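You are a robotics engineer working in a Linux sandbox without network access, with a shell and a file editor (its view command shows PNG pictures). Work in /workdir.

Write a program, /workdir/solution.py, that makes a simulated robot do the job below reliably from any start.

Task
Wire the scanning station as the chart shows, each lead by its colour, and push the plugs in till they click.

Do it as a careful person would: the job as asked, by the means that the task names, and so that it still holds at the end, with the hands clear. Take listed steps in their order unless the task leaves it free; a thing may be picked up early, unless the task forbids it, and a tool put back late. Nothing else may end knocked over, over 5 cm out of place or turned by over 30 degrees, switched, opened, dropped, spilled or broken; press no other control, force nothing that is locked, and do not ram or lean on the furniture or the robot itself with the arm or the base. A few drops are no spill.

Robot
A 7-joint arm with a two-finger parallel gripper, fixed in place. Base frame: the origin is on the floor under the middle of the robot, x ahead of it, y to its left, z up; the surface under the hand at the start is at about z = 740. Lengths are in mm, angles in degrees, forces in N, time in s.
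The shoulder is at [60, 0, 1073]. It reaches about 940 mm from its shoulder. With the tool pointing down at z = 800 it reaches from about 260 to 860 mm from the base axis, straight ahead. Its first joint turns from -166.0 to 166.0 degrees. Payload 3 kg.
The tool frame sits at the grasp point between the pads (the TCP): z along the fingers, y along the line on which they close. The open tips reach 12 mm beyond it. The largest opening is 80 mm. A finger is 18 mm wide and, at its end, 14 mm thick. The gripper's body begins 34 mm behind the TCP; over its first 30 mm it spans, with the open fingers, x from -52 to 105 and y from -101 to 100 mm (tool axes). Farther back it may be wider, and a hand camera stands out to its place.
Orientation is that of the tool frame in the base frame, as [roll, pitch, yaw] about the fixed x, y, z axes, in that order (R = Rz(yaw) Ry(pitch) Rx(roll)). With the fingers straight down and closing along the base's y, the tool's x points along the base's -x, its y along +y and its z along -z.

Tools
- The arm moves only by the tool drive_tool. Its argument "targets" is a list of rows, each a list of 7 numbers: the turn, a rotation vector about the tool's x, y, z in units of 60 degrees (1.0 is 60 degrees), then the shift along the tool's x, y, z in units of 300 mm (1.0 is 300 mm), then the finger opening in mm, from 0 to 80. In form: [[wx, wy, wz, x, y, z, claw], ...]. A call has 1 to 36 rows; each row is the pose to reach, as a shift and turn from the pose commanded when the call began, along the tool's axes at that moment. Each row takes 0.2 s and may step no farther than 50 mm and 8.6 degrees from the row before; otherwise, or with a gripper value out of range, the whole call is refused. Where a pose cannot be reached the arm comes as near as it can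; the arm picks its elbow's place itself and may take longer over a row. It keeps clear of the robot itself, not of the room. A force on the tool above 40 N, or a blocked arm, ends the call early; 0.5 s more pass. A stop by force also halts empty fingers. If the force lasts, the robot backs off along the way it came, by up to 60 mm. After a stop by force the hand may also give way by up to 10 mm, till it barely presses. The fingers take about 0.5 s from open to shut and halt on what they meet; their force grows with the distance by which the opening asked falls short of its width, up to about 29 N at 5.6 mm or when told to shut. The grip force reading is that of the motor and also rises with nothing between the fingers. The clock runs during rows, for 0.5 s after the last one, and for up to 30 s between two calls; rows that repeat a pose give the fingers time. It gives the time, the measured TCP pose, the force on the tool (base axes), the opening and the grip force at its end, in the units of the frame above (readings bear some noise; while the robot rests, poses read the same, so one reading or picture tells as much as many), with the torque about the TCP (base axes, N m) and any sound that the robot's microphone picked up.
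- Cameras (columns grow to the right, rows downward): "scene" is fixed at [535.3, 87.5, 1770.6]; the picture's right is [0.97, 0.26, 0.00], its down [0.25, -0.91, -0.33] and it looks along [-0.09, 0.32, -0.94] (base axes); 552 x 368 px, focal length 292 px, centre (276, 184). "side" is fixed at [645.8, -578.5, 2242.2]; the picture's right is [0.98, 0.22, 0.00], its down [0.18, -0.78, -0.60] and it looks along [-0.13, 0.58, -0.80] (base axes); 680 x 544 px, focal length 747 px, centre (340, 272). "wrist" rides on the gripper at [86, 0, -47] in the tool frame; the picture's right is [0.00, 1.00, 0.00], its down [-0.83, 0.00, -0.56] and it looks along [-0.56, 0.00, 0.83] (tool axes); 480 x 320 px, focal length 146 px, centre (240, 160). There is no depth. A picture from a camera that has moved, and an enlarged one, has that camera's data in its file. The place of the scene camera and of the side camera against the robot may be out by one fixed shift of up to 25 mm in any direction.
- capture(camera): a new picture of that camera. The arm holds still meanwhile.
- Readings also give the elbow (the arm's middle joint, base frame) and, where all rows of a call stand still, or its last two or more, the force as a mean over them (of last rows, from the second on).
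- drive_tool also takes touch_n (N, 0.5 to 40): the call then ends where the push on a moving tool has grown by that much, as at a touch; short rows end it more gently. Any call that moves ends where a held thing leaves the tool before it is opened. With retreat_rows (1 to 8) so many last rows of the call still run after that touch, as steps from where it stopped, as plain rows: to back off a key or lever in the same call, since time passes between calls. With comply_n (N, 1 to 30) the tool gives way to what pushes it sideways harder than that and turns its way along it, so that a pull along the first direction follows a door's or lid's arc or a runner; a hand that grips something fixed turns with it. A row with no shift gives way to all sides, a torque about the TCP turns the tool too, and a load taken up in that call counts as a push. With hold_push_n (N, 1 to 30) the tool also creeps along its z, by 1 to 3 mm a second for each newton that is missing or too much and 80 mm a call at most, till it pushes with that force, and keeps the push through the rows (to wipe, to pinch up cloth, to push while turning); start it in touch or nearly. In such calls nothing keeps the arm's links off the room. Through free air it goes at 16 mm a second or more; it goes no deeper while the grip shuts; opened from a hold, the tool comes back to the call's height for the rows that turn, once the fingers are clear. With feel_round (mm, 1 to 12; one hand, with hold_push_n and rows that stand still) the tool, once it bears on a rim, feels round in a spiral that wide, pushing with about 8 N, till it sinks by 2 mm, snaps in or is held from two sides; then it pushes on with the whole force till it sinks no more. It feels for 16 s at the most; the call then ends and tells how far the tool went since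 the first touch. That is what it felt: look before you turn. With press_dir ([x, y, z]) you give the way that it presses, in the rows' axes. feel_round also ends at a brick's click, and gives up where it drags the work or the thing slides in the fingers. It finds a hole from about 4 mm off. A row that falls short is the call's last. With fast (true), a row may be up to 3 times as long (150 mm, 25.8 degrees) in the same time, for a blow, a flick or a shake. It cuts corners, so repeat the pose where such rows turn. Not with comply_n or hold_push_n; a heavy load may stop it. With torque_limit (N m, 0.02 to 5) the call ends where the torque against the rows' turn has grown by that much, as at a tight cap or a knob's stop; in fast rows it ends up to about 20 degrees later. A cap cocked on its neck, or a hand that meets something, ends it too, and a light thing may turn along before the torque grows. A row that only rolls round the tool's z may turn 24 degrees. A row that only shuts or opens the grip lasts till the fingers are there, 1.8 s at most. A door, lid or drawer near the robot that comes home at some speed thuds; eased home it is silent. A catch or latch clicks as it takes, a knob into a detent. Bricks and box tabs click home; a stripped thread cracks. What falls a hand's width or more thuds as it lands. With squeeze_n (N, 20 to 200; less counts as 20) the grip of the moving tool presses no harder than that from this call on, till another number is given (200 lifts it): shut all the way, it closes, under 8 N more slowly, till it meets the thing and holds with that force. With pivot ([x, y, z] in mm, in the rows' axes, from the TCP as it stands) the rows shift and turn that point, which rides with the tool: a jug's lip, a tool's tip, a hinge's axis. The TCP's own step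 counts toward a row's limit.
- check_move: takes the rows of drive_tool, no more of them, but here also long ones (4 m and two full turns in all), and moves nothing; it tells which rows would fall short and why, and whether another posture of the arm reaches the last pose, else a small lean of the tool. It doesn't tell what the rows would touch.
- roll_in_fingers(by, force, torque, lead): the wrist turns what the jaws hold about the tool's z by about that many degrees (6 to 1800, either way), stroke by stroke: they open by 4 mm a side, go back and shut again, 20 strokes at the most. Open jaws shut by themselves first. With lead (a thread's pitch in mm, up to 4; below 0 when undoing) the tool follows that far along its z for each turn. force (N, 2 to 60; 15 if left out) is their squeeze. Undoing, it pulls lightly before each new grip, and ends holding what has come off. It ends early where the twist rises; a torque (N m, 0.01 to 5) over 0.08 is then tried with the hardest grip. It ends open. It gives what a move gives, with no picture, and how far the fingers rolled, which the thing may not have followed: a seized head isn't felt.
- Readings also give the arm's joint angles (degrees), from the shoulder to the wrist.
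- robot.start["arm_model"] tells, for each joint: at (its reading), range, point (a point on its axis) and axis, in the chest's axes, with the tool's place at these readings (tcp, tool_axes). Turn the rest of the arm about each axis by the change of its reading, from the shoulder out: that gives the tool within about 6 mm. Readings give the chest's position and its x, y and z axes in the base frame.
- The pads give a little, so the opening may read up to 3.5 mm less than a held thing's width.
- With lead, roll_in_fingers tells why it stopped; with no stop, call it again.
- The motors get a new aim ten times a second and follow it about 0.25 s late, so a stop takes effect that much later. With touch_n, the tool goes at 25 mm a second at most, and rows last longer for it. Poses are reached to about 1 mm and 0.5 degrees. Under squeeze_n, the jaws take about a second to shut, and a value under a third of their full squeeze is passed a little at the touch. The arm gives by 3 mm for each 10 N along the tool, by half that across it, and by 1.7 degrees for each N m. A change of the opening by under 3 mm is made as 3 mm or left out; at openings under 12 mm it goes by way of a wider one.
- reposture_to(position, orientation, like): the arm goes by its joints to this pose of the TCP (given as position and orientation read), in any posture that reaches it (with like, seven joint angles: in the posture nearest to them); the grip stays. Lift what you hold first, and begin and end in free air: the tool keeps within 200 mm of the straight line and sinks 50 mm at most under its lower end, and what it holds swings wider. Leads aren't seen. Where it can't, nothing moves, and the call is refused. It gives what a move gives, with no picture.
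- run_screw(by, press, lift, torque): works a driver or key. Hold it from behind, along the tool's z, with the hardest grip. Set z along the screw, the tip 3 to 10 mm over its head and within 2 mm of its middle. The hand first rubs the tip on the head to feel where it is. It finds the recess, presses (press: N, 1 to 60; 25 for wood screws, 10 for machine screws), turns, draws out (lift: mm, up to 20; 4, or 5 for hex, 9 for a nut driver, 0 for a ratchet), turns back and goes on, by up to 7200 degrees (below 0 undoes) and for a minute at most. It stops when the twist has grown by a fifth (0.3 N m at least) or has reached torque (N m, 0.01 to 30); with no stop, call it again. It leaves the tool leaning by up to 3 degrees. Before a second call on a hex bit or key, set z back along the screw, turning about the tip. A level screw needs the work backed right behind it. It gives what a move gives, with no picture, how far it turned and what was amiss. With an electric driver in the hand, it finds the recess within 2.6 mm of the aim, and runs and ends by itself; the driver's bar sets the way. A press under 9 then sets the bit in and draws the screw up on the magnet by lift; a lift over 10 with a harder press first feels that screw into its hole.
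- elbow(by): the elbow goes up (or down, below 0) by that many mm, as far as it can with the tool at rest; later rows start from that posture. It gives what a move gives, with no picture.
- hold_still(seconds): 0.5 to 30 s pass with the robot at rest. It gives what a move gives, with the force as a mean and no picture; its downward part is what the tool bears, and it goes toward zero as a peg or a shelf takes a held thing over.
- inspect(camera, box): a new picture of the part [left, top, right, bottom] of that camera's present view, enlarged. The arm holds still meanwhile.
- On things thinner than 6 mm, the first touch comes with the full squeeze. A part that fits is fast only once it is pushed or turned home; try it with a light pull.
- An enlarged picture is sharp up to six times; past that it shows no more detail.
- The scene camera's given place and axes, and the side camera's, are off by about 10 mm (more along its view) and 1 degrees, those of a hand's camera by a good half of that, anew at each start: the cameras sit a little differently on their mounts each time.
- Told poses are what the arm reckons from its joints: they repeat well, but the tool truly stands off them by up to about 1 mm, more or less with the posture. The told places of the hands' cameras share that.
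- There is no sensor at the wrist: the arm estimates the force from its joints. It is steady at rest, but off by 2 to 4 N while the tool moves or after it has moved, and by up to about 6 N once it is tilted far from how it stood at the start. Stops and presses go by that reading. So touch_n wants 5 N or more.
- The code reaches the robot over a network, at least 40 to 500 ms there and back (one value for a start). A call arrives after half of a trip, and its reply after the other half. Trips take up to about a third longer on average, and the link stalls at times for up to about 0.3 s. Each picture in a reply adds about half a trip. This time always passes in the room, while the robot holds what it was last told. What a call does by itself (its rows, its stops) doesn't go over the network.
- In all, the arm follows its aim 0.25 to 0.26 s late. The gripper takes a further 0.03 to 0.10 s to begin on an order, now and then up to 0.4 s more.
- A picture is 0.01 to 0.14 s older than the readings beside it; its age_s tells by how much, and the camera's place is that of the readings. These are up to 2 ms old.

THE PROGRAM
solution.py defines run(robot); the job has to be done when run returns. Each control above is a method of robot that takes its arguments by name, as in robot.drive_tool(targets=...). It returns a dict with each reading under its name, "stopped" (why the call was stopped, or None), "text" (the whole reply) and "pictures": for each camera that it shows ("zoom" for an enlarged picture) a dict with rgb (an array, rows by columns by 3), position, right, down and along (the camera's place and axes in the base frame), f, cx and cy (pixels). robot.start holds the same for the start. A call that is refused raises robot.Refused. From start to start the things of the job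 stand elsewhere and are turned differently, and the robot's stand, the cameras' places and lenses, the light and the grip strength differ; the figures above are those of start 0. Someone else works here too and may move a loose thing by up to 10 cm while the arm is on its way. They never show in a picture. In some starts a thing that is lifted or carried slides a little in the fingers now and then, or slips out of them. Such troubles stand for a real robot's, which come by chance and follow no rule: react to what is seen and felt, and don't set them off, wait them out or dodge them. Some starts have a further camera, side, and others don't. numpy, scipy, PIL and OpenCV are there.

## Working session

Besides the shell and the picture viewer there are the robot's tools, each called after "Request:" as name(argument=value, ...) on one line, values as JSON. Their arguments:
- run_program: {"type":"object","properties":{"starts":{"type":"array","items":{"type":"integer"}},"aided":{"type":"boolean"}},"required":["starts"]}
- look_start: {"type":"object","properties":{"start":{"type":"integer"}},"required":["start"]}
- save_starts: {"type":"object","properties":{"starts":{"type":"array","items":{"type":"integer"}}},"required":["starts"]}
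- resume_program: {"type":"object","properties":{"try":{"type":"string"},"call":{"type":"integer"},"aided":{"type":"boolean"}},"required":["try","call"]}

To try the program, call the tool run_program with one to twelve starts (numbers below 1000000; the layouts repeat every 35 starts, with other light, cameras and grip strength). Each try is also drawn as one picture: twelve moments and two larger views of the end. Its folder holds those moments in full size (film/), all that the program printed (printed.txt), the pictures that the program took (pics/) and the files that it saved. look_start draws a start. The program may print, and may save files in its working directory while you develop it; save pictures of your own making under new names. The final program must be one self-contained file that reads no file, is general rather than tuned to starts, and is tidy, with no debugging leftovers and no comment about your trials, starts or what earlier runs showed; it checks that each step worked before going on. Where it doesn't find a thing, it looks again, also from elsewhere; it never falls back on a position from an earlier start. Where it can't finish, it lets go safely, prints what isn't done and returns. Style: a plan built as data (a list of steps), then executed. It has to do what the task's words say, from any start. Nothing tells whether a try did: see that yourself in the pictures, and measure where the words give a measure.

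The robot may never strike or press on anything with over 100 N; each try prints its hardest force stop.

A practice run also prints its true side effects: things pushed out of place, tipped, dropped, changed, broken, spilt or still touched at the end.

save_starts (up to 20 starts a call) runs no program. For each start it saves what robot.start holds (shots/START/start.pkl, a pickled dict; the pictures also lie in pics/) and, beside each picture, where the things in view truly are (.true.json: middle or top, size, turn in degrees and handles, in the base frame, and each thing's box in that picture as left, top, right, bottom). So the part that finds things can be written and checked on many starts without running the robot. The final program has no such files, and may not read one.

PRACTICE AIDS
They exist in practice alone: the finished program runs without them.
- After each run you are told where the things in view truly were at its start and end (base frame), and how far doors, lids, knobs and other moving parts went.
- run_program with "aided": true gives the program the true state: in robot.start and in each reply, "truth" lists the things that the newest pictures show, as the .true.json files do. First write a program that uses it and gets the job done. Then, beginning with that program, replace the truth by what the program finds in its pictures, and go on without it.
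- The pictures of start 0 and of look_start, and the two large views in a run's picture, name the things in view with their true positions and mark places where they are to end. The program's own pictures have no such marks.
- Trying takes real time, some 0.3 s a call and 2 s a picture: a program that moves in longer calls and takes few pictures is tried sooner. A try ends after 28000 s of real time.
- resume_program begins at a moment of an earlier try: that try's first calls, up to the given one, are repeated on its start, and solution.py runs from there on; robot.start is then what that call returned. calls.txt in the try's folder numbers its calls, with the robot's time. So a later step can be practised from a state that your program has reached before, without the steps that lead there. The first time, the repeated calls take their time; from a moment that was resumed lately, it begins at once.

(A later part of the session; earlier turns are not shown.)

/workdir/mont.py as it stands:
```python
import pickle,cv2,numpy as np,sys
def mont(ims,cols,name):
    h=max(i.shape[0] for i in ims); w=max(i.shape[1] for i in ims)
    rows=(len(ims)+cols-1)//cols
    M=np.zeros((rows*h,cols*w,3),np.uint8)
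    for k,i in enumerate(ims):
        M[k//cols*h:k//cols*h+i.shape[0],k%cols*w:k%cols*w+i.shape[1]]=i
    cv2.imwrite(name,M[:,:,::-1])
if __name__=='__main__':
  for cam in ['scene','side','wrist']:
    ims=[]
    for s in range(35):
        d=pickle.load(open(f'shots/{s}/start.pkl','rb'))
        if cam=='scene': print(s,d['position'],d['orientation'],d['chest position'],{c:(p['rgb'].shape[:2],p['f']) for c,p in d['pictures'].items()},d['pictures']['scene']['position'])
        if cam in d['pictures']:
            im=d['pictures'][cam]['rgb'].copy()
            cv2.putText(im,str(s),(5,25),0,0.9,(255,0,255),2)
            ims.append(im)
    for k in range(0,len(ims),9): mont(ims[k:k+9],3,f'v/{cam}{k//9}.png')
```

View /workdir/v/s.png

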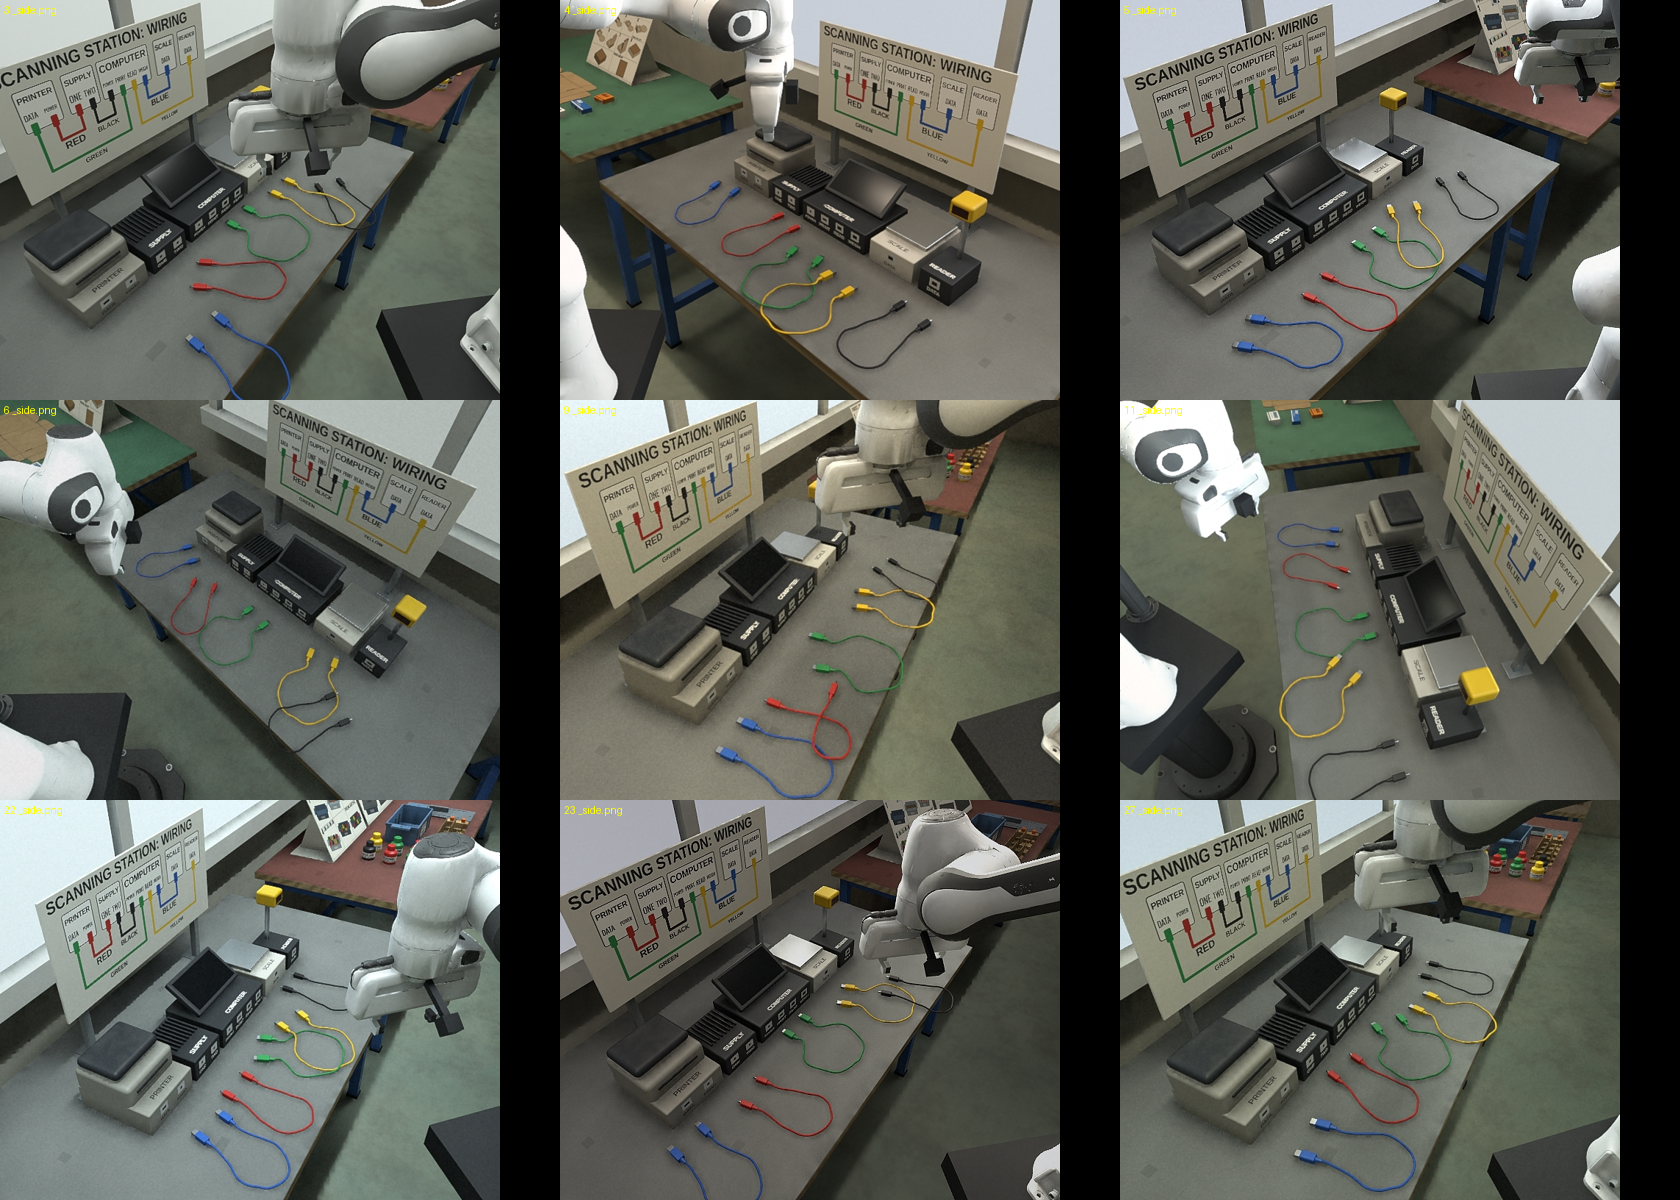

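Request:
run_program(starts=[140,142,143,145,146,147,148,150,151,153,154,156], aided=true)

```text
start 140: the program ran to its end; ended at 827 s after 429 calls; force stops 0; side effects: none; picture: runs/028_start140/film.png
truly, at the start (base frame, mm): red lead middle [152.0, 448.0, 743.0]; red plug middle [224.0, 546.0, 746.0], turned -54.0 degrees; red plug middle [266.0, 488.0, 746.0], turned -54.0 degrees; black lead middle [602.0, 50.0, 743.0]; black plug middle [623.0, 169.0, 746.0], turned -28.0 degrees; black plug middle [687.0, 135.0, 746.0], turned -28.0 degrees; green lead middle [275.0, 380.0, 743.0]; green plug middle [331.0, 488.0, 746.0], turned -44.0 degrees; green plug middle [382.0, 438.0, 746.0], turned -45.0 degrees; yellow lead middle [399.0, 257.0, 743.0]; yellow plug middle [448.0, 370.0, 747.0], turned -41.0 degrees; yellow plug middle [503.0, 323.0, 747.0], turned -41.0 degrees; blue lead middle [41.0, 538.0, 742.0]; blue plug middle [131.0, 621.0, 747.0], turned -65.0 degrees; blue plug middle [162.0, 556.0, 747.0], turned -65.0 degrees
truly, at the end (base frame, mm): red lead middle [232.0, 541.0, 759.0]; red plug middle [275.0, 657.0, 782.0], turned -45.0 degrees; red plug middle [337.0, 594.0, 782.0], turned -45.0 degrees; black lead middle [315.0, 457.0, 762.0]; black plug middle [375.0, 556.0, 782.0], turned -45.0 degrees; black plug middle [428.0, 503.0, 783.0], turned -45.0 degrees; green lead middle [273.0, 515.0, 763.0]; green plug middle [229.0, 702.0, 782.0], turned -44.0 degrees; green plug middle [465.0, 466.0, 782.0], turned -46.0 degrees; yellow lead middle [532.0, 253.0, 756.0]; yellow plug middle [503.0, 431.0, 782.0], turned -45.0 degrees; yellow plug middle [706.0, 228.0, 782.0], turned -45.0 degrees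; blue lead middle [506.0, 266.0, 761.0]; blue plug middle [540.0, 394.0, 783.0], turned -45.0 degrees; blue plug middle [619.0, 315.0, 782.0], turned -45.0 degrees
All ten plugs are home.

start 142: the program ran to its end; ended at 845 s after 479 calls; force stops 0; side effects: none; picture: runs/028_start142/film.png
truly, at the start (base frame, mm): red lead middle [197.0, 402.0, 741.0]; red plug middle [249.0, 511.0, 747.0], turned -43.0 degrees; red plug middle [300.0, 463.0, 747.0], turned -42.0 degrees; black lead middle [522.0, 266.0, 743.0]; black plug middle [592.0, 364.0, 746.0], turned -53.0 degrees; black plug middle [635.0, 306.0, 746.0], turned -53.0 degrees; green lead middle [250.0, 483.0, 743.0]; green plug middle [353.0, 548.0, 746.0], turned -75.0 degrees; green plug middle [371.0, 478.0, 746.0], turned -73.0 degrees; yellow lead middle [347.0, 407.0, 744.0]; yellow plug middle [463.0, 483.0, 747.0], turned -76.0 degrees; yellow plug middle [480.0, 413.0, 747.0], turned -76.0 degrees; blue lead middle [53.0, 748.0, 743.0]; blue plug middle [150.0, 822.0, 747.0], turned -70.0 degrees; blue plug middle [175.0, 754.0, 747.0], turned -70.0 degrees
truly, at the end (base frame, mm): red lead middle [226.0, 617.0, 759.0]; red plug middle [275.0, 727.0, 782.0], turned -45.0 degrees; red plug middle [337.0, 665.0, 782.0], turned -46.0 degrees; black lead middle [316.0, 527.0, 761.0]; black plug middle [375.0, 627.0, 782.0], turned -45.0 degrees; black plug middle [428.0, 574.0, 783.0], turned -45.0 degrees; green lead middle [273.0, 587.0, 762.0]; green plug middle [229.0, 773.0, 782.0], turned -45.0 degrees; green plug middle [465.0, 537.0, 782.0], turned -45.0 degrees; yellow lead middle [526.0, 315.0, 759.0]; yellow plug middle [503.0, 501.0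, 782.0], turned -45.0 degrees; yellow plug middle [706.0, 299.0, 782.0], turned -46.0 degrees; blue lead middle [505.0, 338.0, 761.0]; blue plug middle [540.0, 465.0, 782.0], turned -45.0 degrees; blue plug middle [619.0, 386.0, 782.0], turned -45.0 degrees
All ten plugs are home.

start 143: the program ran to its end; ended at 771 s after 445 calls; force stops 0; side effects: none; picture: runs/028_start143/film.png
truly, at the start (base frame, mm): red lead middle [284.0, 473.0, 743.0]; red plug middle [276.0, 593.0, 746.0], turned -14.0 degrees; red plug middle [346.0, 576.0, 746.0], turned -14.0 degrees; black lead middle [474.0, 175.0, 742.0]; black plug middle [578.0, 236.0, 746.0], turned -77.0 degrees; black plug middle [594.0, 166.0, 746.0], turned -77.0 degrees; green lead middle [407.0, 389.0, 743.0]; green plug middle [462.0, 498.0, 746.0], turned -44.0 degrees; green plug middle [514.0, 447.0, 746.0], turned -44.0 degrees; yellow lead middle [498.0, 247.0, 744.0]; yellow plug middle [568.0, 364.0, 747.0], turned -45.0 degrees; yellow plug middle [619.0, 313.0, 747.0], turned -45.0 degrees; blue lead middle [74.0, 505.0, 739.0]; blue plug middle [138.0, 609.0, 747.0], turned -49.0 degrees; blue plug middle [185.0, 554.0, 747.0], turned -49.0 degrees
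truly, at the end (base frame, mm): red lead middle [228.0, 615.0, 760.0]; red plug middle [275.0, 727.0, 782.0], turned -45.0 degrees; red plug middle [337.0, 665.0, 782.0], turned -45.0 degrees; black lead middle [315.0, 528.0, 761.0]; black plug middle [375.0, 627.0, 782.0], turned -45.0 degrees; black plug middle [428.0, 574.0, 782.0], turned -45.0 degrees; green lead middle [273.0, 586.0, 763.0]; green plug middle [229.0, 773.0, 782.0], turned -44.0 degrees; green plug middle [464.0, 537.0, 782.0], turned -46.0 degrees; yellow lead middle [522.0, 319.0, 759.0]; yellow plug middle [503.0, 502.0, 782.0], turned -45.0 degrees; yellow plug middle [706.0, 299.0, 782.0], turned -45.0 degrees; blue lead middle [505.0, 338.0, 761.0]; blue plug middle [540.0, 465.0, 783.0], turned -45.0 degrees; blue plug middle [619.0, 386.0, 782.0], turned -45.0 degrees
Trying again: the hand had no room to take the green plug.
All ten plugs are home.

start 145: the program ran to its end; ended at 833 s after 478 calls; force stops 0; side effects: none; picture: runs/028_start145/film.png
truly, at the start (base frame, mm): red lead middle [345.0, 417.0, 743.0]; red plug middle [379.0, 533.0, 746.0], turned -34.0 degrees; red plug middle [438.0, 493.0, 746.0], turned -34.0 degrees; black lead middle [694.0, 101.0, 743.0]; black plug middle [789.0, 175.0, 746.0], turned -70.0 degrees; black plug middle [814.0, 107.0, 746.0], turned -70.0 degrees; green lead middle [475.0, 313.0, 743.0]; green plug middle [539.0, 417.0, 746.0], turned -49.0 degrees; green plug middle [587.0, 363.0, 746.0], turned -49.0 degrees; yellow lead middle [542.0, 272.0, 744.0]; yellow plug middle [667.0, 327.0, 747.0], turned -82.0 degrees; yellow plug middle [677.0, 256.0, 747.0], turned -82.0 degrees; blue lead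 middle [260.0, 540.0, 743.0]; blue plug middle [256.0, 662.0, 747.0], turned -15.0 degrees; blue plug middle [325.0, 643.0, 747.0], turned -15.0 degrees
truly, at the end (base frame, mm): red lead middle [368.0, 546.0, 759.0]; red plug middle [416.0, 657.0, 782.0], turned -45.0 degrees; red plug middle [478.0, 594.0, 782.0], turned -45.0 degrees; black lead middle [456.0, 457.0, 761.0]; black plug middle [517.0, 556.0, 782.0], turned -45.0 degrees; black plug middle [570.0, 503.0, 782.0], turned -45.0 degrees; green lead middle [415.0, 516.0, 762.0]; green plug middle [370.0, 703.0, 782.0], turned -45.0 degrees; green plug middle [606.0, 466.0, 782.0], turned -45.0 degrees; yellow lead middle [665.0, 247.0, 759.0]; yellow plug middle [645.0, 431.0, 782.0], turned -45.0 degrees; yellow plug middle [847.0, 228.0, 782.0], turned -45.0 degrees; blue lead middle [648.0, 266.0, 761.0]; blue plug middle [681.0, 394.0, 782.0], turned -45.0 degrees; blue plug middle [761.0, 315.0, 782.0], turned -45.0 degrees
All ten plugs are home.

start 146: the program ran to its end; ended at 893 s after 422 calls; force stops 0; side effects: none; picture: runs/028_start146/film.png
truly, at the start (base frame, mm): red lead middle [316.0, 467.0, 743.0]; red plug middle [316.0, 588.0, 746.0], turned -17.0 degrees; red plug middle [384.0, 566.0, 746.0], turned -17.0 degrees; black lead middle [614.0, 122.0, 744.0]; black plug middle [710.0, 197.0, 747.0], turned -69.0 degrees; black plug middle [734.0, 128.0, 746.0], turned -70.0 degrees; green lead middle [428.0, 372.0, 743.0]; green plug middle [494.0, 474.0, 746.0], turned -50.0 degrees; green plug middle [540.0, 419.0, 746.0], turned -50.0 degrees; yellow lead middle [650.0, 202.0, 743.0]; yellow plug middle [672.0, 322.0, 747.0],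 turned -26.0 degrees; yellow plug middle [737.0, 290.0, 747.0], turned -26.0 degrees; blue lead middle [183.0, 676.0, 743.0]; blue plug middle [279.0, 751.0, 747.0], turned -69.0 degrees; blue plug middle [304.0, 684.0, 747.0], turned -69.0 degrees
truly, at the end (base frame, mm): red lead middle [332.0, 582.0, 759.0]; red plug middle [381.0, 692.0, 782.0], turned -45.0 degrees; red plug middle [443.0, 630.0, 782.0], turned -45.0 degrees; black lead middle [422.0, 492.0, 760.0]; black plug middle [481.0, 592.0, 781.0], turned -45.0 degrees; black plug middle [534.0, 539.0, 782.0], turned -45.0 degrees; green lead middle [379.0, 551.0, 762.0]; green plug middle [335.0, 738.0, 782.0], turned -44.0 degrees; green plug middle [571.0, 502.0, 782.0], turned -46.0 degrees; yellow lead middle [637.0, 290.0, 757.0]; yellow plug middle [609.0, 466.0, 782.0], turned -45.0 degrees; yellow plug middle [812.0, 263.0, 782.0], turned -46.0 degrees; blue lead middle [613.0, 302.0, 760.0]; blue plug middle [646.0, 429.0, 782.0], turned -45.0 degrees; blue plug middle [725.0, 350.0, 782.0], turned -45.0 degrees
All ten plugs are home.

start 147: the program ran to its end; ended at 850 s after 480 calls; force stops 0; side effects: none; picture: runs/028_start147/film.png
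truly, at the start (base frame, mm): red lead middle [252.0, 495.0, 743.0]; red plug middle [265.0, 602.0, 746.0], turned -35.0 degrees; red plug middle [345.0, 589.0, 746.0], turned -28.0 degrees; black lead middle [554.0, 205.0, 743.0]; black plug middle [619.0, 306.0, 746.0], turned -50.0 degrees; black plug middle [665.0, 250.0, 746.0], turned -50.0 degrees; green lead middle [271.0, 442.0, 745.0]; green plug middle [369.0, 514.0, 747.0], turned -71.0 degrees; green plug middle [393.0, 445.0, 746.0], turned -71.0 degrees; yellow lead middle [446.0, 347.0, 743.0]; yellow plug middle [496.0, 460.0, 747.0], turned -41.0 degrees; yellow plug middle [550.0, 412.0, 747.0], turned -41.0 degrees; blue lead middle [34.0, 721.0, 743.0]; blue plug middle [137.0, 787.0, 747.0], turned -74.0 degrees; blue plug middle [156.0, 718.0, 747.0], turned -74.0 degrees
truly, at the end (base frame, mm): red lead middle [225.0, 618.0, 759.0]; red plug middle [275.0, 727.0, 782.0], turned -45.0 degrees; red plug middle [337.0, 665.0, 782.0], turned -45.0 degrees; black lead middle [315.0, 528.0, 761.0]; black plug middle [375.0, 627.0, 782.0], turned -45.0 degrees; black plug middle [428.0, 574.0, 782.0], turned -45.0 degrees; green lead middle [273.0, 586.0, 761.0]; green plug middle [229.0, 773.0, 782.0], turned -44.0 degrees; green plug middle [465.0, 537.0, 782.0], turned -45.0 degrees; yellow lead middle [531.0, 325.0, 756.0]; yellow plug middle [503.0, 502.0, 782.0], turned -45.0 degrees; yellow plug middle [706.0, 299.0, 782.0], turned -45.0 degrees; blue lead middle [507.0, 337.0, 760.0]; blue plug middle [540.0, 465.0, 782.0], turned -45.0 degrees; blue plug middle [619.0, 386.0, 782.0], turned -45.0 degrees
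All ten plugs are home.

start 148: the program ran to its end; ended at 1873 s after 1200 calls; force stops 0; side effects: none; picture: runs/028_start148/film.png
truly, at the start (base frame, mm): red lead middle [221.0, 495.0, 748.0]; red plug middle [286.0, 597.0, 746.0], turned -50.0 degrees; red plug middle [333.0, 542.0, 746.0], turned -50.0 degrees; black lead middle [546.0, 80.0, 743.0]; black plug middle [616.0, 179.0, 746.0], turned -53.0 degrees; black plug middle [659.0, 121.0, 746.0], turned -53.0 degrees; green lead middle [336.0, 344.0, 743.0]; green plug middle [439.0, 407.0, 746.0], turned -76.0 degrees; green plug middle [457.0, 337.0, 746.0], turned -76.0 degrees; yellow lead middle [426.0, 163.0, 742.0]; yellow plug middle [494.0, 266.0, 747.0], turned -50.0 degrees; yellow plug middle [540.0, 211.0, 747.0], turned -51.0 degrees; blue lead middle [137.0, 399.0, 741.0]; blue plug middle [179.0, 514.0, 747.0], turned -37.0 degrees; blue plug middle [236.0, 470.0, 747.0], turned -37.0 degrees
truly, at the end (base frame, mm): red lead middle [376.0, 495.0, 774.0]; red plug middle [311.0, 617.0, 782.0], turned -35.0 degrees; red plug middle [373.0, 553.0, 782.0], turned -34.0 degrees; black lead middle [351.0, 421.0, 762.0]; black plug middle [411.0, 521.0, 782.0], turned -45.0 degrees; black plug middle [464.0, 468.0, 783.0], turned -45.0 degrees; green lead middle [312.0, 479.0, 756.0]; green plug middle [264.0, 667.0, 782.0], turned -44.0 degrees; green plug middle [500.0, 431.0, 782.0], turned -46.0 degrees; yellow lead middle [569.0, 220.0, 754.0]; yellow plug middle [538.0, 396.0, 781.0], turned -45.0 degrees; yellow plug middle [741.0, 193.0, 782.0], turned -46.0 degrees; blue lead middle [519.0, 347.0, 776.0]; blue plug middle [524.0, 353.0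, 770.0], turned -103.0 degrees; blue plug middle [652.0, 281.0, 782.0], turned -51.0 degrees
ng again: the hand had no room to take the red plug.
Trying again: the red plug is not where it was seen.
Trying again: the hand had no room to take the red plug.
Trying again: the red plug is not where it was seen.
Trying again: the red plug is not where it was seen.
Trying again: the red plug is not where it was seen.
Trying again: the hand had no room to take the red plug.
Trying again: the red plug is not where it was seen.
Trying again: the red plug is not where it was seen.
Trying again: the red plug is not where it was seen.
Trying again: the red plug is not where it was seen.
Trying again: the red plug is not where it was seen.
Trying again: no loose red plug is in sight.
Trying again: the red plug is not where it was seen.
Trying again: the blue plug is not where it was seen.
Trying again: no loose blue plug is in sight.
Trying again: the blue plug is not where it was seen.
Trying again: the blue plug is not where it was seen.
Trying again: no loose blue plug is in sight.
Trying again: the blue plug is not where it was seen.
Trying again: the blue plug is not where it was seen.
Trying again: no loose blue plug is in sight.
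Trying again: the red plug is not where it was seen.
Trying again: the red plug is not where it was seen.
Trying again: the hand had no room to take the red plug.
Trying again: the red plug is not where it was seen.
Trying again: the hand had no room to take the red plug.
Trying again: the hand had no room to take the red plug.
Trying again: the hand had no room to take the red plug.
Trying again: the red plug is not where it was seen.
Trying again: the red plug is not where it was seen.
Trying again: the red plug is not where it was seen.
Trying again: the hand had no room to take the red plug.
Trying again: the red plug is not where it was seen.
Trying again: the red plug is not where it was seen.
Trying again: the red plug is not where it was seen.
Trying again: the red plug is not where it was seen.
Trying again: the red plug is not where it was seen.
Trying again: the blue plug is not where it was seen.
Trying again: no loose blue plug is in sight.
Trying again: the blue plug is not where it was seen.
Trying again: the blue plug is not where it was seen.
Trying again: no loose blue plug is in sight.
Trying again: the blue plug is not where it was seen.
Trying again: the blue plug is not where it was seen.
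Trying again: no loose blue plug is in sight.
Not done: red to printer POWER, red to supply ONE, blue to computer WEIGH

start 150: the program ran to its end; ended at 1026 s after 552 calls; force stops 0; side effects: none; picture: runs/028_start150/film.png
truly, at the start (base frame, mm): red lead middle [317.0, 454.0, 743.0]; red plug middle [319.0, 575.0, 746.0], turned -19.0 degrees; red plug middle [388.0, 552.0, 746.0], turned -19.0 degrees; black lead middle [561.0, 74.0, 742.0]; black plug middle [636.0, 165.0, 747.0], turned -60.0 degrees; black plug middle [676.0, 111.0, 746.0], turned -55.0 degrees; green lead middle [453.0, 301.0, 743.0]; green plug middle [500.0, 413.0, 746.0], turned -40.0 degrees; green plug middle [555.0, 367.0, 746.0], turned -40.0 degrees; yellow lead middle [533.0, 163.0, 744.0]; yellow plug middle [571.0, 279.0, 747.0], turned -33.0 degrees; yellow plug middle [631.0, 240.0, 747.0], turned -34.0 degrees; blue lead middle [94.0, 522.0, 742.0]; blue plug middle [184.0, 605.0, 747.0], turned -64.0 degrees; blue plug middle [215.0, 540.0, 747.0], turned -64.0 degrees
truly, at the end (base frame, mm): red lead middle [314.0, 534.0, 758.0]; red plug middle [346.0, 657.0, 782.0], turned -45.0 degrees; red plug middle [408.0, 594.0, 782.0], turned -43.0 degrees; black lead middle [386.0, 457.0, 761.0]; black plug middle [446.0, 556.0, 782.0], turned -45.0 degrees; black plug middle [499.0, 503.0, 783.0], turned -46.0 degrees; green lead middle [346.0, 515.0, 762.0]; green plug middle [300.0, 702.0, 782.0], turned -45.0 degrees; green plug middle [535.0, 467.0, 782.0], turned -46.0 degrees; yellow lead middle [593.0, 256.0, 754.0]; yellow plug middle [574.0, 431.0, 783.0], turned -45.0 degrees; yellow plug middle [776.0, 228.0, 782.0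], turned -46.0 degrees; blue lead middle [576.0, 267.0, 760.0]; blue plug middle [611.0, 394.0, 782.0], turned -45.0 degrees; blue plug middle [690.0, 315.0, 782.0], turned -45.0 degrees
All ten plugs are home.

start 151: the program ran to its end; ended at 738 s after 420 calls; force stops 0; side effects: none; picture: runs/028_start151/film.png
truly, at the start (base frame, mm): red lead middle [134.0, 549.0, 743.0]; red plug middle [244.0, 599.0, 746.0], turned -83.0 degrees; red plug middle [253.0, 527.0, 746.0], turned -83.0 degrees; black lead middle [573.0, 96.0, 743.0]; black plug middle [624.0, 206.0, 746.0], turned -42.0 degrees; black plug middle [677.0, 157.0, 746.0], turned -42.0 degrees; green lead middle [322.0, 379.0, 743.0]; green plug middle [386.0, 475.0, 746.0], turned -40.0 degrees; green plug middle [441.0, 429.0, 746.0], turned -40.0 degrees; yellow lead middle [422.0, 192.0, 743.0]; yellow plug middle [403.0, 314.0, 747.0], turned -8.0 degrees; yellow plug middle [475.0, 304.0, 747.0], turned -8.0 degrees; blue lead middle [26.0, 656.0, 743.0]; blue plug middle [117.0, 737.0, 747.0], turned -66.0 degrees; blue plug middle [147.0, 671.0, 747.0], turned -66.0 degrees
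truly, at the end (base frame, mm): red lead middle [200.0, 574.0, 759.0]; red plug middle [240.0, 692.0, 782.0], turned -45.0 degrees; red plug middle [302.0, 630.0, 782.0], turned -45.0 degrees; black lead middle [280.0, 492.0, 762.0]; black plug middle [340.0, 592.0, 782.0], turned -45.0 degrees; black plug middle [393.0, 539.0, 782.0], turned -45.0 degrees; green lead middle [236.0, 551.0, 763.0]; green plug middle [194.0, 737.0, 782.0], turned -44.0 degrees; green plug middle [429.0, 502.0, 782.0], turned -46.0 degrees; yellow lead middle [497.0, 288.0, 756.0]; yellow plug middle [468.0, 466.0, 782.0], turned -45.0 degrees; yellow plug middle [671.0, 263.0, 782.0], turned -45.0 degrees; blue lead middle [471.0, 302.0, 760.0]; blue plug middle [505.0, 429.0, 783.0], turned -45.0 degrees; blue plug middle [584.0, 350.0, 782.0], turned -45.0 degrees
All ten plugs are home.

start 153: the program ran to its end; ended at 715 s after 422 calls; force stops 0; side effects: none; picture: runs/028_start153/film.png
truly, at the start (base frame, mm): red lead middle [261.0, 472.0, 743.0]; red plug middle [329.0, 573.0, 746.0], turned -51.0 degrees; red plug middle [372.0, 515.0, 746.0], turned -53.0 degrees; black lead middle [658.0, 92.0, 743.0]; black plug middle [724.0, 193.0, 746.0], turned -50.0 degrees; black plug middle [770.0, 138.0, 746.0], turned -50.0 degrees; green lead middle [398.0, 310.0, 743.0]; green plug middle [430.0, 427.0, 746.0], turned -33.0 degrees; green plug middle [490.0, 389.0, 746.0], turned -33.0 degrees; yellow lead middle [591.0, 200.0, 743.0]; yellow plug middle [636.0, 315.0, 747.0], turned -38.0 degrees; yellow plug middle [693.0, 271.0, 747.0], turned -39.0 degrees; blue lead middle [163.0, 543.0, 743.0]; blue plug middle [218.0, 649.0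, 747.0], turned -42.0 degrees; blue plug middle [272.0, 602.0, 747.0], turned -47.0 degrees
truly, at the end (base frame, mm): red lead middle [335.0, 509.0, 759.0]; red plug middle [381.0, 621.0, 782.0], turned -45.0 degrees; red plug middle [443.0, 559.0, 782.0], turned -45.0 degrees; black lead middle [421.0, 422.0, 761.0]; black plug middle [481.0, 521.0, 782.0], turned -45.0 degrees; black plug middle [534.0, 468.0, 782.0], turned -45.0 degrees; green lead middle [379.0, 480.0, 762.0]; green plug middle [335.0, 667.0, 782.0], turned -44.0 degrees; green plug middle [571.0, 431.0, 782.0], turned -45.0 degrees; yellow lead middle [637.0, 219.0, 757.0]; yellow plug middle [609.0, 395.0, 782.0], turned -45.0 degrees; yellow plug middle [812.0, 193.0, 782.0], turned -46.0 degrees; blue lead middle [611.0, 233.0, 760.0]; blue plug middle [646.0, 359.0, 782.0], turned -45.0 degrees; blue plug middle [725.0, 280.0, 782.0], turned -45.0 degrees
All ten plugs are home.

start 154: the program ran to its end; ended at 908 s after 483 calls; force stops 0; side effects: none; picture: runs/028_start154/film.png
truly, at the start (base frame, mm): red lead middle [405.0, 378.0, 743.0]; red plug middle [386.0, 498.0, 746.0], turned -9.0 degrees; red plug middle [458.0, 487.0, 746.0], turned -9.0 degrees; black lead middle [749.0, 34.0, 743.0]; black plug middle [724.0, 152.0, 746.0], turned -6.0 degrees; black plug middle [796.0, 145.0, 746.0], turned -6.0 degrees; green lead middle [542.0, 320.0, 743.0]; green plug middle [589.0, 432.0, 746.0], turned -40.0 degrees; green plug middle [644.0, 385.0, 746.0], turned -40.0 degrees; yellow lead middle [652.0, 156.0, 743.0]; yellow plug middle [660.0, 292.0, 747.0], turned -18.0 degrees; yellow plug middle [729.0, 269.0, 747.0], turned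 -18.0 degrees; blue lead middle [188.0, 624.0, 743.0]; blue plug middle [270.0, 715.0, 747.0], turned -59.0 degrees; blue plug middle [307.0, 654.0, 747.0], turned -59.0 degrees
truly, at the end (base frame, mm): red lead middle [371.0, 543.0, 759.0]; red plug middle [416.0, 657.0, 782.0], turned -45.0 degrees; red plug middle [478.0, 594.0, 782.0], turned -45.0 degrees; black lead middle [457.0, 457.0, 761.0]; black plug middle [517.0, 556.0, 782.0], turned -45.0 degrees; black plug middle [570.0, 503.0, 782.0], turned -45.0 degrees; green lead middle [415.0, 515.0, 763.0]; green plug middle [370.0, 702.0, 782.0], turned -44.0 degrees; green plug middle [606.0, 466.0, 782.0], turned -45.0 degrees; yellow lead middle [664.0, 248.0, 759.0]; yellow plug middle [644.0, 431.0, 782.0], turned -45.0 degrees; yellow plug middle [847.0, 228.0, 782.0], turned -46.0 degrees; blue lead middle [647.0, 267.0, 761.0]; blue plug middle [681.0, 394.0, 782.0], turned -45.0 degrees; blue plug middle [760.0, 315.0, 782.0], turned -45.0 degrees
Trying again: something kept the fingers from the black plug.
Trying again: something kept the fingers from the red plug.
Trying again: the hand had no room to take the green plug.
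All ten plugs are home.

start 156: the program ran to its end; ended at 734 s after 420 calls; force stops 0; side effects: none; picture: runs/028_start156/film.png
truly, at the start (base frame, mm): red lead middle [290.0, 473.0, 743.0]; red plug middle [336.0, 585.0, 746.0], turned -40.0 degrees; red plug middle [391.0, 539.0, 746.0], turned -40.0 degrees; black lead middle [649.0, 102.0, 743.0]; black plug middle [721.0, 198.0, 746.0], turned -54.0 degrees; black plug middle [763.0, 140.0, 746.0], turned -54.0 degrees; green lead middle [448.0, 398.0, 743.0]; green plug middle [558.0, 450.0, 746.0], turned -82.0 degrees; green plug middle [568.0, 379.0, 746.0], turned -82.0 degrees; yellow lead middle [526.0, 216.0, 743.0]; yellow plug middle [586.0, 324.0, 747.0], turned -46.0 degrees; yellow plug middle [636.0, 272.0, 747.0], turned -46.0 degrees; blue lead middle [201.0, 548.0, 743.0]; blue plug middle [233.0, 666.0, 747.0], turned -32.0 degrees; blue plug middle [294.0, 628.0, 747.0], turned -32.0 degrees
truly, at the end (base frame, mm): red lead middle [337.0, 578.0, 759.0]; red plug middle [381.0, 692.0, 782.0], turned -45.0 degrees; red plug middle [443.0, 630.0, 782.0], turned -45.0 degrees; black lead middle [422.0, 492.0, 761.0]; black plug middle [481.0, 592.0, 782.0], turned -45.0 degrees; black plug middle [534.0, 539.0, 782.0], turned -45.0 degrees; green lead middle [379.0, 551.0, 762.0]; green plug middle [335.0, 738.0, 782.0], turned -45.0 degrees; green plug middle [571.0, 502.0, 782.0], turned -46.0 degrees; yellow lead middle [637.0, 290.0, 756.0]; yellow plug middle [609.0, 466.0, 782.0], turned -45.0 degrees; yellow plug middle [812.0, 263.0, 782.0], turned -45.0 degrees; blue lead middle [612.0, 302.0, 760.0]; blue plug middle [646.0, 429.0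, 782.0], turned -45.0 degrees; blue plug middle [725.0, 350.0, 782.0], turned -45.0 degrees
All ten plugs are home.
```

```bash
cd /workdir; head -60 runs/028_start148/dev.log | cut -c1-170; ./lg.sh 028_start143 028_start154 028_start150| grep -v "pair \|UNHOOK\|move " ; cat sv.py; ls runs/028_start148/sv* | head -20 | xargs -n1 basename | tr '\n' ' '
```

```text
[0|0] row 0.71 [509.0, 433.0, 0.0] 45.08245771023459
[3|6] row 1.0 [517.0, 437.0, 0.0] 45.36689335078491
[19|28] station 29 [511.5, 443.5, 740.0] 45.08 [4.67, -1.89, -2.53, -0.33, 0.32, 0.45]
[19|28] station 29 [511.6, 443.5, 739.9] 45.07 [4.81, -2.0, -2.4, -0.33, 0.29, 0.45]
[19|28] == blue 1 395
[27|42] pair blue red [[(67, 0)], [(54, 0)], [(193, 1), (274, 1)], [(202, 1), (284, 1)]]
[27|42] == red 1 342.6735308074841
[33|51] seen q=0.96 red [-48.5, 268.9, 6.3] hd=-4 pitch=-0.1 roll=0.9 side=0  TRUE [-49.6, 268.0, 6.1] hd=-5 tilt=90
[33|51] grip skew=0 lean=14 open=27 slide=0 z=16.3
[38|60]   closed 12.1 33.3
[38|60] took [0.4, -0.0, 9.5] 14.4
[40|63] move red -> [-141.0, 445.0]
[58|95] seen q=0.97 red [-57.1, 198.8, 6.2] hd=-21 pitch=0.5 roll=-0.1 side=0  TRUE [-58.3, 198.5, 6.1] hd=-21 tilt=90
[58|95] grip skew=0 lean=14 open=27 slide=0 z=16.3
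[63|104]   closed 12.1 33.4
[63|104] took [-0.4, 0.0, 9.3] 14.0
[65|108] move red -> [-141.0, 375.0]
[83|143] seen q=0.98 blue [-185.4, 285.8, 7.3] hd=8 pitch=0.6 roll=0.8 side=0  TRUE [-185.4, 285.2, 7.1] hd=8 tilt=90
[83|143] grip skew=0 lean=0 open=30 slide=0 z=14.5
[88|152]   closed 15.4 32.9
[88|152] took [-2.0, -0.0, 7.3] -0.1
[90|156] move blue -> [-141.0, 495.0]
[108|190] seen q=0.99 blue [-173.1, 258.9, 6.8] hd=-47 pitch=-0.4 roll=0.4 side=0  TRUE [-173.3, 258.0, 7.1] hd=-48 tilt=90
[108|190] grip skew=0 lean=0 open=30 slide=0 z=14.5
[113|200]   closed 15.2 32.4
[113|200] took [-2.2, 0.0, 8.2] -0.0
[115|204] move blue -> [-91.0, 415.0]
[127|226] == black -1 395
[133|234] seen q=0.85 black [-122.0, -331.6, 5.9] hd=-8 pitch=-1.1 roll=-1.9 side=0  TRUE [-123.2, -332.3, 6.1] hd=-8 tilt=90
[133|234] grip skew=0 lean=0 open=27 slide=0 z=14.5
[138|242]   closed 12.1 33.4
[138|242] took [-2.1, 0.0, 7.9] -0.1
[140|246] move black -> [-141.0, -495.0]
[158|277] seen q=0.85 black [-110.8, -266.0, 6.5] hd=31 pitch=-0.4 roll=-2.8 side=0  TRUE [-111.9, -266.6, 6.1] hd=31 tilt=90
[158|277] grip skew=0 lean=0 open=27 slide=0 z=14.5
[163|285]   closed 12.1 33.1
[163|285] took [-1.6, 0.0, 7.9] -0.1
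[165|289] move black -> [-141.0, -425.0]
[177|310] == red printer POWER 1 None
[183|319] seen q=0.95 red [-138.6, 442.3, 6.6] hd=19 pitch=-0.9 roll=-0.1 side=0  TRUE [-139.3, 441.8, 7.1] hd=19 tilt=90
[183|319] grip skew=0 lean=0 open=19 slide=0 z=14.5
[188|327]   closed 12.1 32.4
[188|327] took [-1.4, -0.0, 7.4] 0.3
[192|339] review q [0.75, 0.72] held [-1.8, 0.0, 7.5] 0.2 at [-59.8, 269.5, 51.4]  TRUE [-60.9, 269.6, 52.1] hd=1 tilt=89
[195|342]   feel: it sank and bears again, or is held from t snap [8.5, -0.0, 0.4]
[195|346] press True -0.9 [0.7, -0.8, -0.2] 12.1
[197|349] == red supply ONE 1 None
[210|367] seen q=0.96 red [-117.0, 360.9, 6.6] hd=70 pitch=0.3 roll=0.8 side=0  TRUE [-117.3, 360.4, 6.1] hd=69 tilt=90
[210|367] grip skew=0 lean=0 open=19 slide=0 z=16.8
[215|377]   closed 12.1 33.9
[215|377] took [-2.7, -0.0, 11.0] 0.1
[220|390] review q [0.81, 0.89] held [-4.7, 0.0, 12.6] -0.3 at [-57.1, 180.7, 73.1]  TRUE [-59.6, 180.5, 74.1] hd=-0 tilt=90
[223|394]   feel: it sank and bears again, or is held from t snap [8.1, -0.1, 0.5]
[223|398] press True -2.0 [2.8, -0.5, -0.7] 12.1
[225|401] == green printer DATA 1 None
[238|419] seen q=0.97 green [-75.1, 25.1, 5.8] hd=-31 pitch=-0.0 roll=-0.5 side=0  TRUE [-75.8, 24.8, 6.1] hd=-31 tilt=90
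[238|419] grip skew=0 lean=7 open=31 slide=0 z=15.4
[243|429]   closed 16.3 33.5
[243|429] took [-1.5, -0.0, 8.7] 6.9
[247|446] review q [0.53, 0.73] held [-2.9, 0.0, 9.9] -2.1 at [-56.2, 334.8, 74.9]  TRUE [-58.2, 333.9, 75.1] hd=-0 tilt=100
#### 028_start143
   [19|22] station 25 [477.3, 548.6, 741.9] 44.99 [3.28, 2.56, -5.48, 0.27, 0.1, 0.77]
[75|115] == black -1 395
[201|330] == green computer PRINT 1 None
   [214|346] grip None
   [214|346] grip None
   [214|346] grip None
   [214|346] TUG green [-93.0, 60.0, 13.0] -39 -> [-111.0, 105.0]
   [224|362] SETBACK the hand had no room to take the green plug gap 16.5
  end [444|770] se
#### 028_start154
[75|118] == black -1 395
   [85|132] SETBACK something kept the fingers from the black plug gap 27.2
[163|269] == red supply ONE 1 None
   [182|292] SETBACK something kept the fingers from the red plug gap 27.2
[237|405] == green computer PRINT 1 None
   [250|421] grip None
   [250|421] grip None
   [250|421] grip None
   [250|421] TUG green [-91.0, 60.0, 13.0] -40 -> [-111.0, 105.0]
   [260|439] SETBACK the hand had no room to take the green plug gap 16.4
   [286|481]   feel:  None [3.5, 0.6, 0.2]
[433|828] == black computer POWER 1 None
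   [456|874] review q [0.64, 0.79] held [-4.5, -0.0, 8.6] -8.1 at [-57.9, 52.7, 75.1]  TRUE [-60.4, 52.7, 75.8] hd=-0 tilt=99
  end [482|906] se
#### 028_start150
[75|115] == black -1 395
[104|164] == yellow 1 -92.06673435669151
[251|422] == green printer DATA 1 None
[385|679] == yellow computer READ -1 None
   [398|695] seen q=0.63 yellow [-126.6, 116.1, 13.9] hd=102 pitch=-1.1 roll=26.8 side=0  TRUE [-125.9, 115.3, 10.9] hd=104 tilt=87
   [408|720] review q [0.32, 0.61] held [-2.1, 0.0, 13.1] 0.5 at [-59.3, -51.2, 71.9]  TRUE [-60.2, -52.5, 71.9] hd=-0 tilt=90
  end [551|1024] s
import sys,glob,cv2,numpy as np
from mont import mont
# sv.py rundir cols scale [indices or call numbers]
D=sys.argv[1]; cols=int(sys.argv[2]); sc=float(sys.argv[3]); fs=sorted(glob.glob(f'runs/{D}/sv*.jpg'))
if len(sys.argv)>4:
    if ':' in sys.argv[4]: a,b=map(int,sys.argv[4].split(':')); fs=[f for f in fs if a<=int(f[-8:-4])<=b]
    else: fs=[f for f in fs if str(int(f[-8:-4])) in sys.argv[4:]]
ims=[]
for f in fs:
    im=cv2.resize(cv2.imread(f)[:,:,::-1],None,fx=sc,fy=sc,interpolation=cv2.INTER_AREA).copy(); im[-2:]=255; im[:,-2:]=255
    cv2.putText(im,f[-8:-4],(3,14),0,.5,(255,0,255),1); ims.append(im)
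mont(ims,cols,'v/s.png')
sv0025.jpg sv0027.jpg sv0052.jpg sv0077.jpg sv0102.jpg sv0127.jpg sv0152.jpg sv0177.jpg sv0204.jpg sv0232.jpg sv0259.jpg sv0287.jpg sv0314.jpg sv0343.jpg sv0370.jpg sv0400.jpg sv0427.jpg sv0440.jpg sv0453.jpg sv0460.jpg 
```

View /workdir/runs/028_start148/film.png

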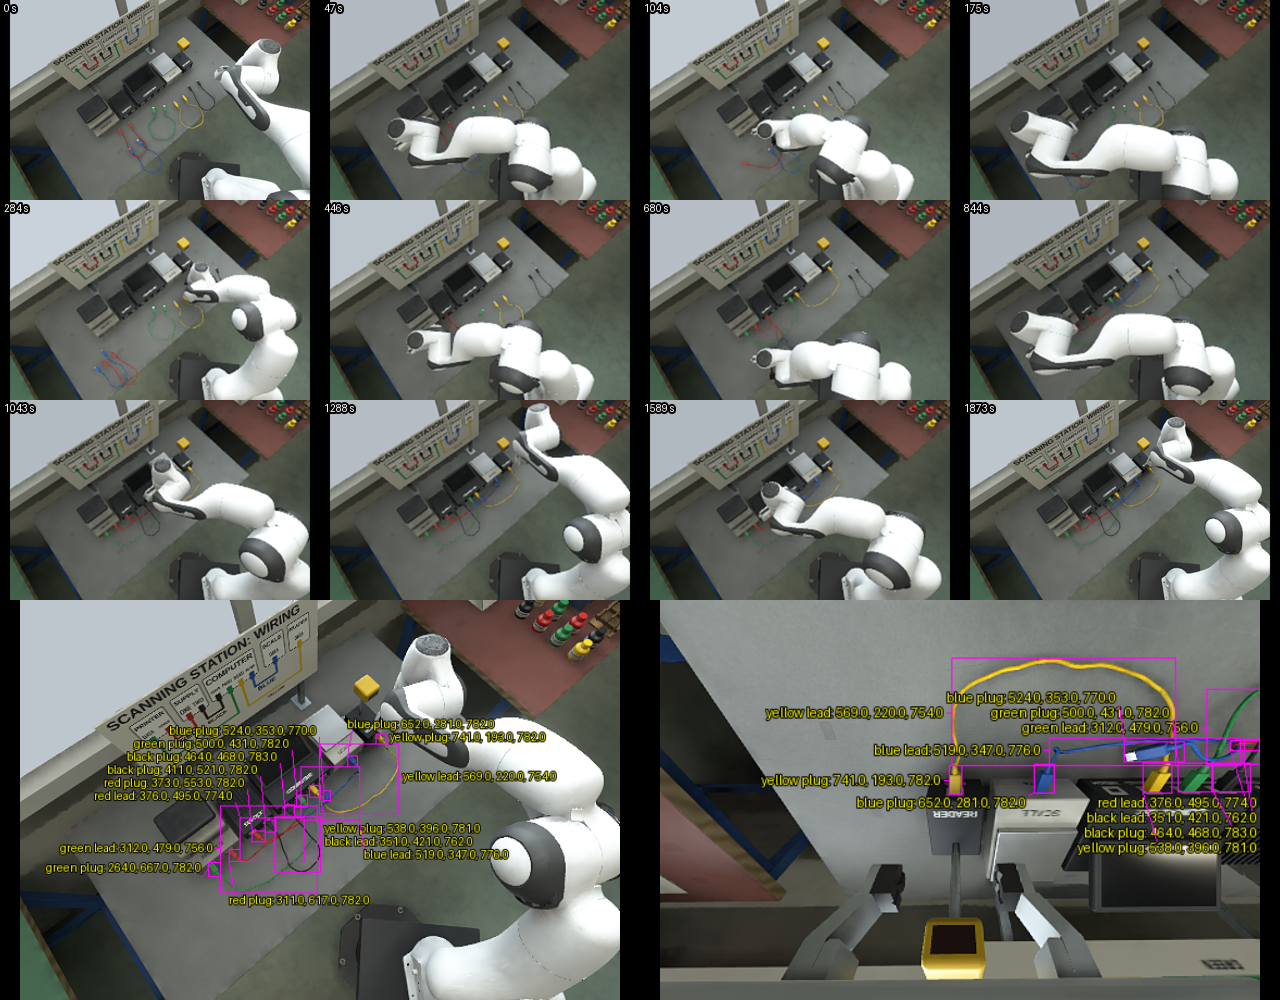

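```bash
cd /workdir; python sv.py 028_start148 2 0.7 25:460; sed -n 60,135p runs/028_start148/dev.log | cut -c1-150 | grep -v "closed\|took\|grip \|review"
```

```text
[250|450]   feel: it sank and bears again, or is held from t snap [7.8, -0.5, 0.6]
[250|454] press True -1.9 [1.6, -0.8, -1.0] 16.1
[252|457] == green computer PRINT 1 None
[265|472] seen q=0.93 green [-117.0, 10.8, 5.7] hd=-79 pitch=-0.9 roll=0.6 side=0  TRUE [-117.8, 10.1, 6.1] hd=-79 tilt=90
[278|497]   feel: it sank and bears again, or is held from t snap [6.9, -0.1, 0.9]
[278|501] press True -2.2 [0.7, -0.6, 0.4] 16.1
[280|504] == yellow reader DATA -1 None
[293|521] seen q=0.94 yellow [-143.5, -183.5, 6.5] hd=-6 pitch=0.3 roll=1.1 side=0  TRUE [-145.0, -184.3, 7.1] hd=-6 tilt=90
[305|545]   feel: it sank and bears again, or is held from t snap [9.3, -0.3, 0.4]
[305|550] press True -0.8 [0.6, -1.2, -0.6] 15.2
[307|553] == yellow computer READ -1 None
[320|568] seen q=0.92 yellow [-131.2, -118.4, 7.5] hd=51 pitch=0.6 roll=1.4 side=0  TRUE [-131.3, -119.0, 7.1] hd=51 tilt=90
[330|588] SETBACK the yellow plug sits badly in the fingers gap 15.2
[331|590] move yellow -> [-86.0, -50.0]
[334|594]   stop: stopped in row 5: the force on the tool changed by as much as was asked; the commanded pos [-0.4, -0.1, 1.9] 15.2 [-85.2, -50.7, 24.
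[349|614] seen q=0.96 yellow [-77.0, -51.7, 6.6] hd=56 pitch=-0.4 roll=0.9 side=0  TRUE [-77.4, -52.6, 7.1] hd=56 tilt=90
[361|633]   feel: it sank and bears again, or is held from t snap [10.3, -0.0, 3.1]
[361|642] press True -4.7 [-5.1, -0.7, 3.5] 15.2
[363|645] == blue scale DATA -1 -230
[376|661] seen q=0.92 blue [-96.8, 375.4, 7.2] hd=76 pitch=-0.1 roll=0.3 side=0  TRUE [-97.3, 375.2, 7.1] hd=76 tilt=90
[391|714]   feel: it sank and bears again, or is held from t snap [9.1, -0.0, 0.3]
[391|718] press True -0.8 [2.2, -0.8, -0.8] 15.4
[393|721] == blue computer WEIGH -1 None
[406|735] seen q=0.95 blue [-63.6, 126.1, 7.9] hd=55 pitch=-1.8 roll=-0.1 side=0  TRUE [-64.5, 125.6, 8.1] hd=55 tilt=87
[414|749]   stop: stopped in row 8: the force on the tool changed by as much as was asked; the commanded pos [-2.3, 5.3, -1.3] 15.2 [-64.0, -64.8, 84.
[414|757] SETBACK the blue lead caught on something gap 15.2
[415|758] move blue -> [-86.0, -110.0]
[416|758]   stop: stopped in row 2: the force on the tool changed by as much as was asked; the commanded pos [-4.2, 6.7, -0.7] 15.2 [-75.7, -80.7, 84.
[416|760] SETBACK the blue lead caught on something gap 15.2
[433|787] seen q=0.23 blue [-55.3, -70.1, 24.8] hd=-49 pitch=11.5 roll=-9.5 side=1  TRUE [-55.5, -72.3, 30.1] hd=-58 tilt=45
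[433|787] SETBACK the blue plug is not where it was seen gap 49.7
[446|805] seen q=0.25 blue [-46.5, -65.9, 9.1] hd=-70 pitch=0.8 roll=-1.2 side=0  TRUE [-55.5, -72.3, 30.1] hd=-58 tilt=45
[446|805] SETBACK the blue plug is not where it was seen gap 49.7
[453|814] SETBACK no loose blue plug is in sight gap 49.7
[466|834] seen q=0.32 blue [-53.1, -71.9, 17.4] hd=-47 pitch=7.7 roll=15.9 side=0  TRUE [-55.5, -72.3, 30.1] hd=-58 tilt=45
[466|834] SETBACK the blue plug is not where it was seen gap 49.7
[473|844] SETBACK no loose blue plug is in sight gap 49.7
[486|861] seen q=0.23 blue [-46.8, -65.7, 9.0] hd=-71 pitch=0.8 roll=-1.2 side=0  TRUE [-55.5, -72.3, 30.1] hd=-58 tilt=45
[486|861] SETBACK the blue plug is not where it was seen gap 49.7
[499|879] seen q=0.50 blue [-54.7, -69.1, 28.7] hd=-51 pitch=-34.2 roll=12.9 side=0  TRUE [-55.5, -72.3, 30.1] hd=-58 tilt=45
[499|879] SETBACK the hand had no room to take the blue plug gap 49.7
[500|881] == black supply TWO 1 320
[512|900] seen q=0.79 black [-138.4, -425.2, 6.6] hd=-8 pitch=-0.5 roll=-0.0 side=0  TRUE [-138.8, -425.6, 6.1] hd=-8 tilt=90
[528|960]   feel: it sank and bears again, or is held from t snap [9.0, -0.6, -0.9]
[528|964] press True -1.9 [5.4, -0.6, -2.1] 12.1
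```

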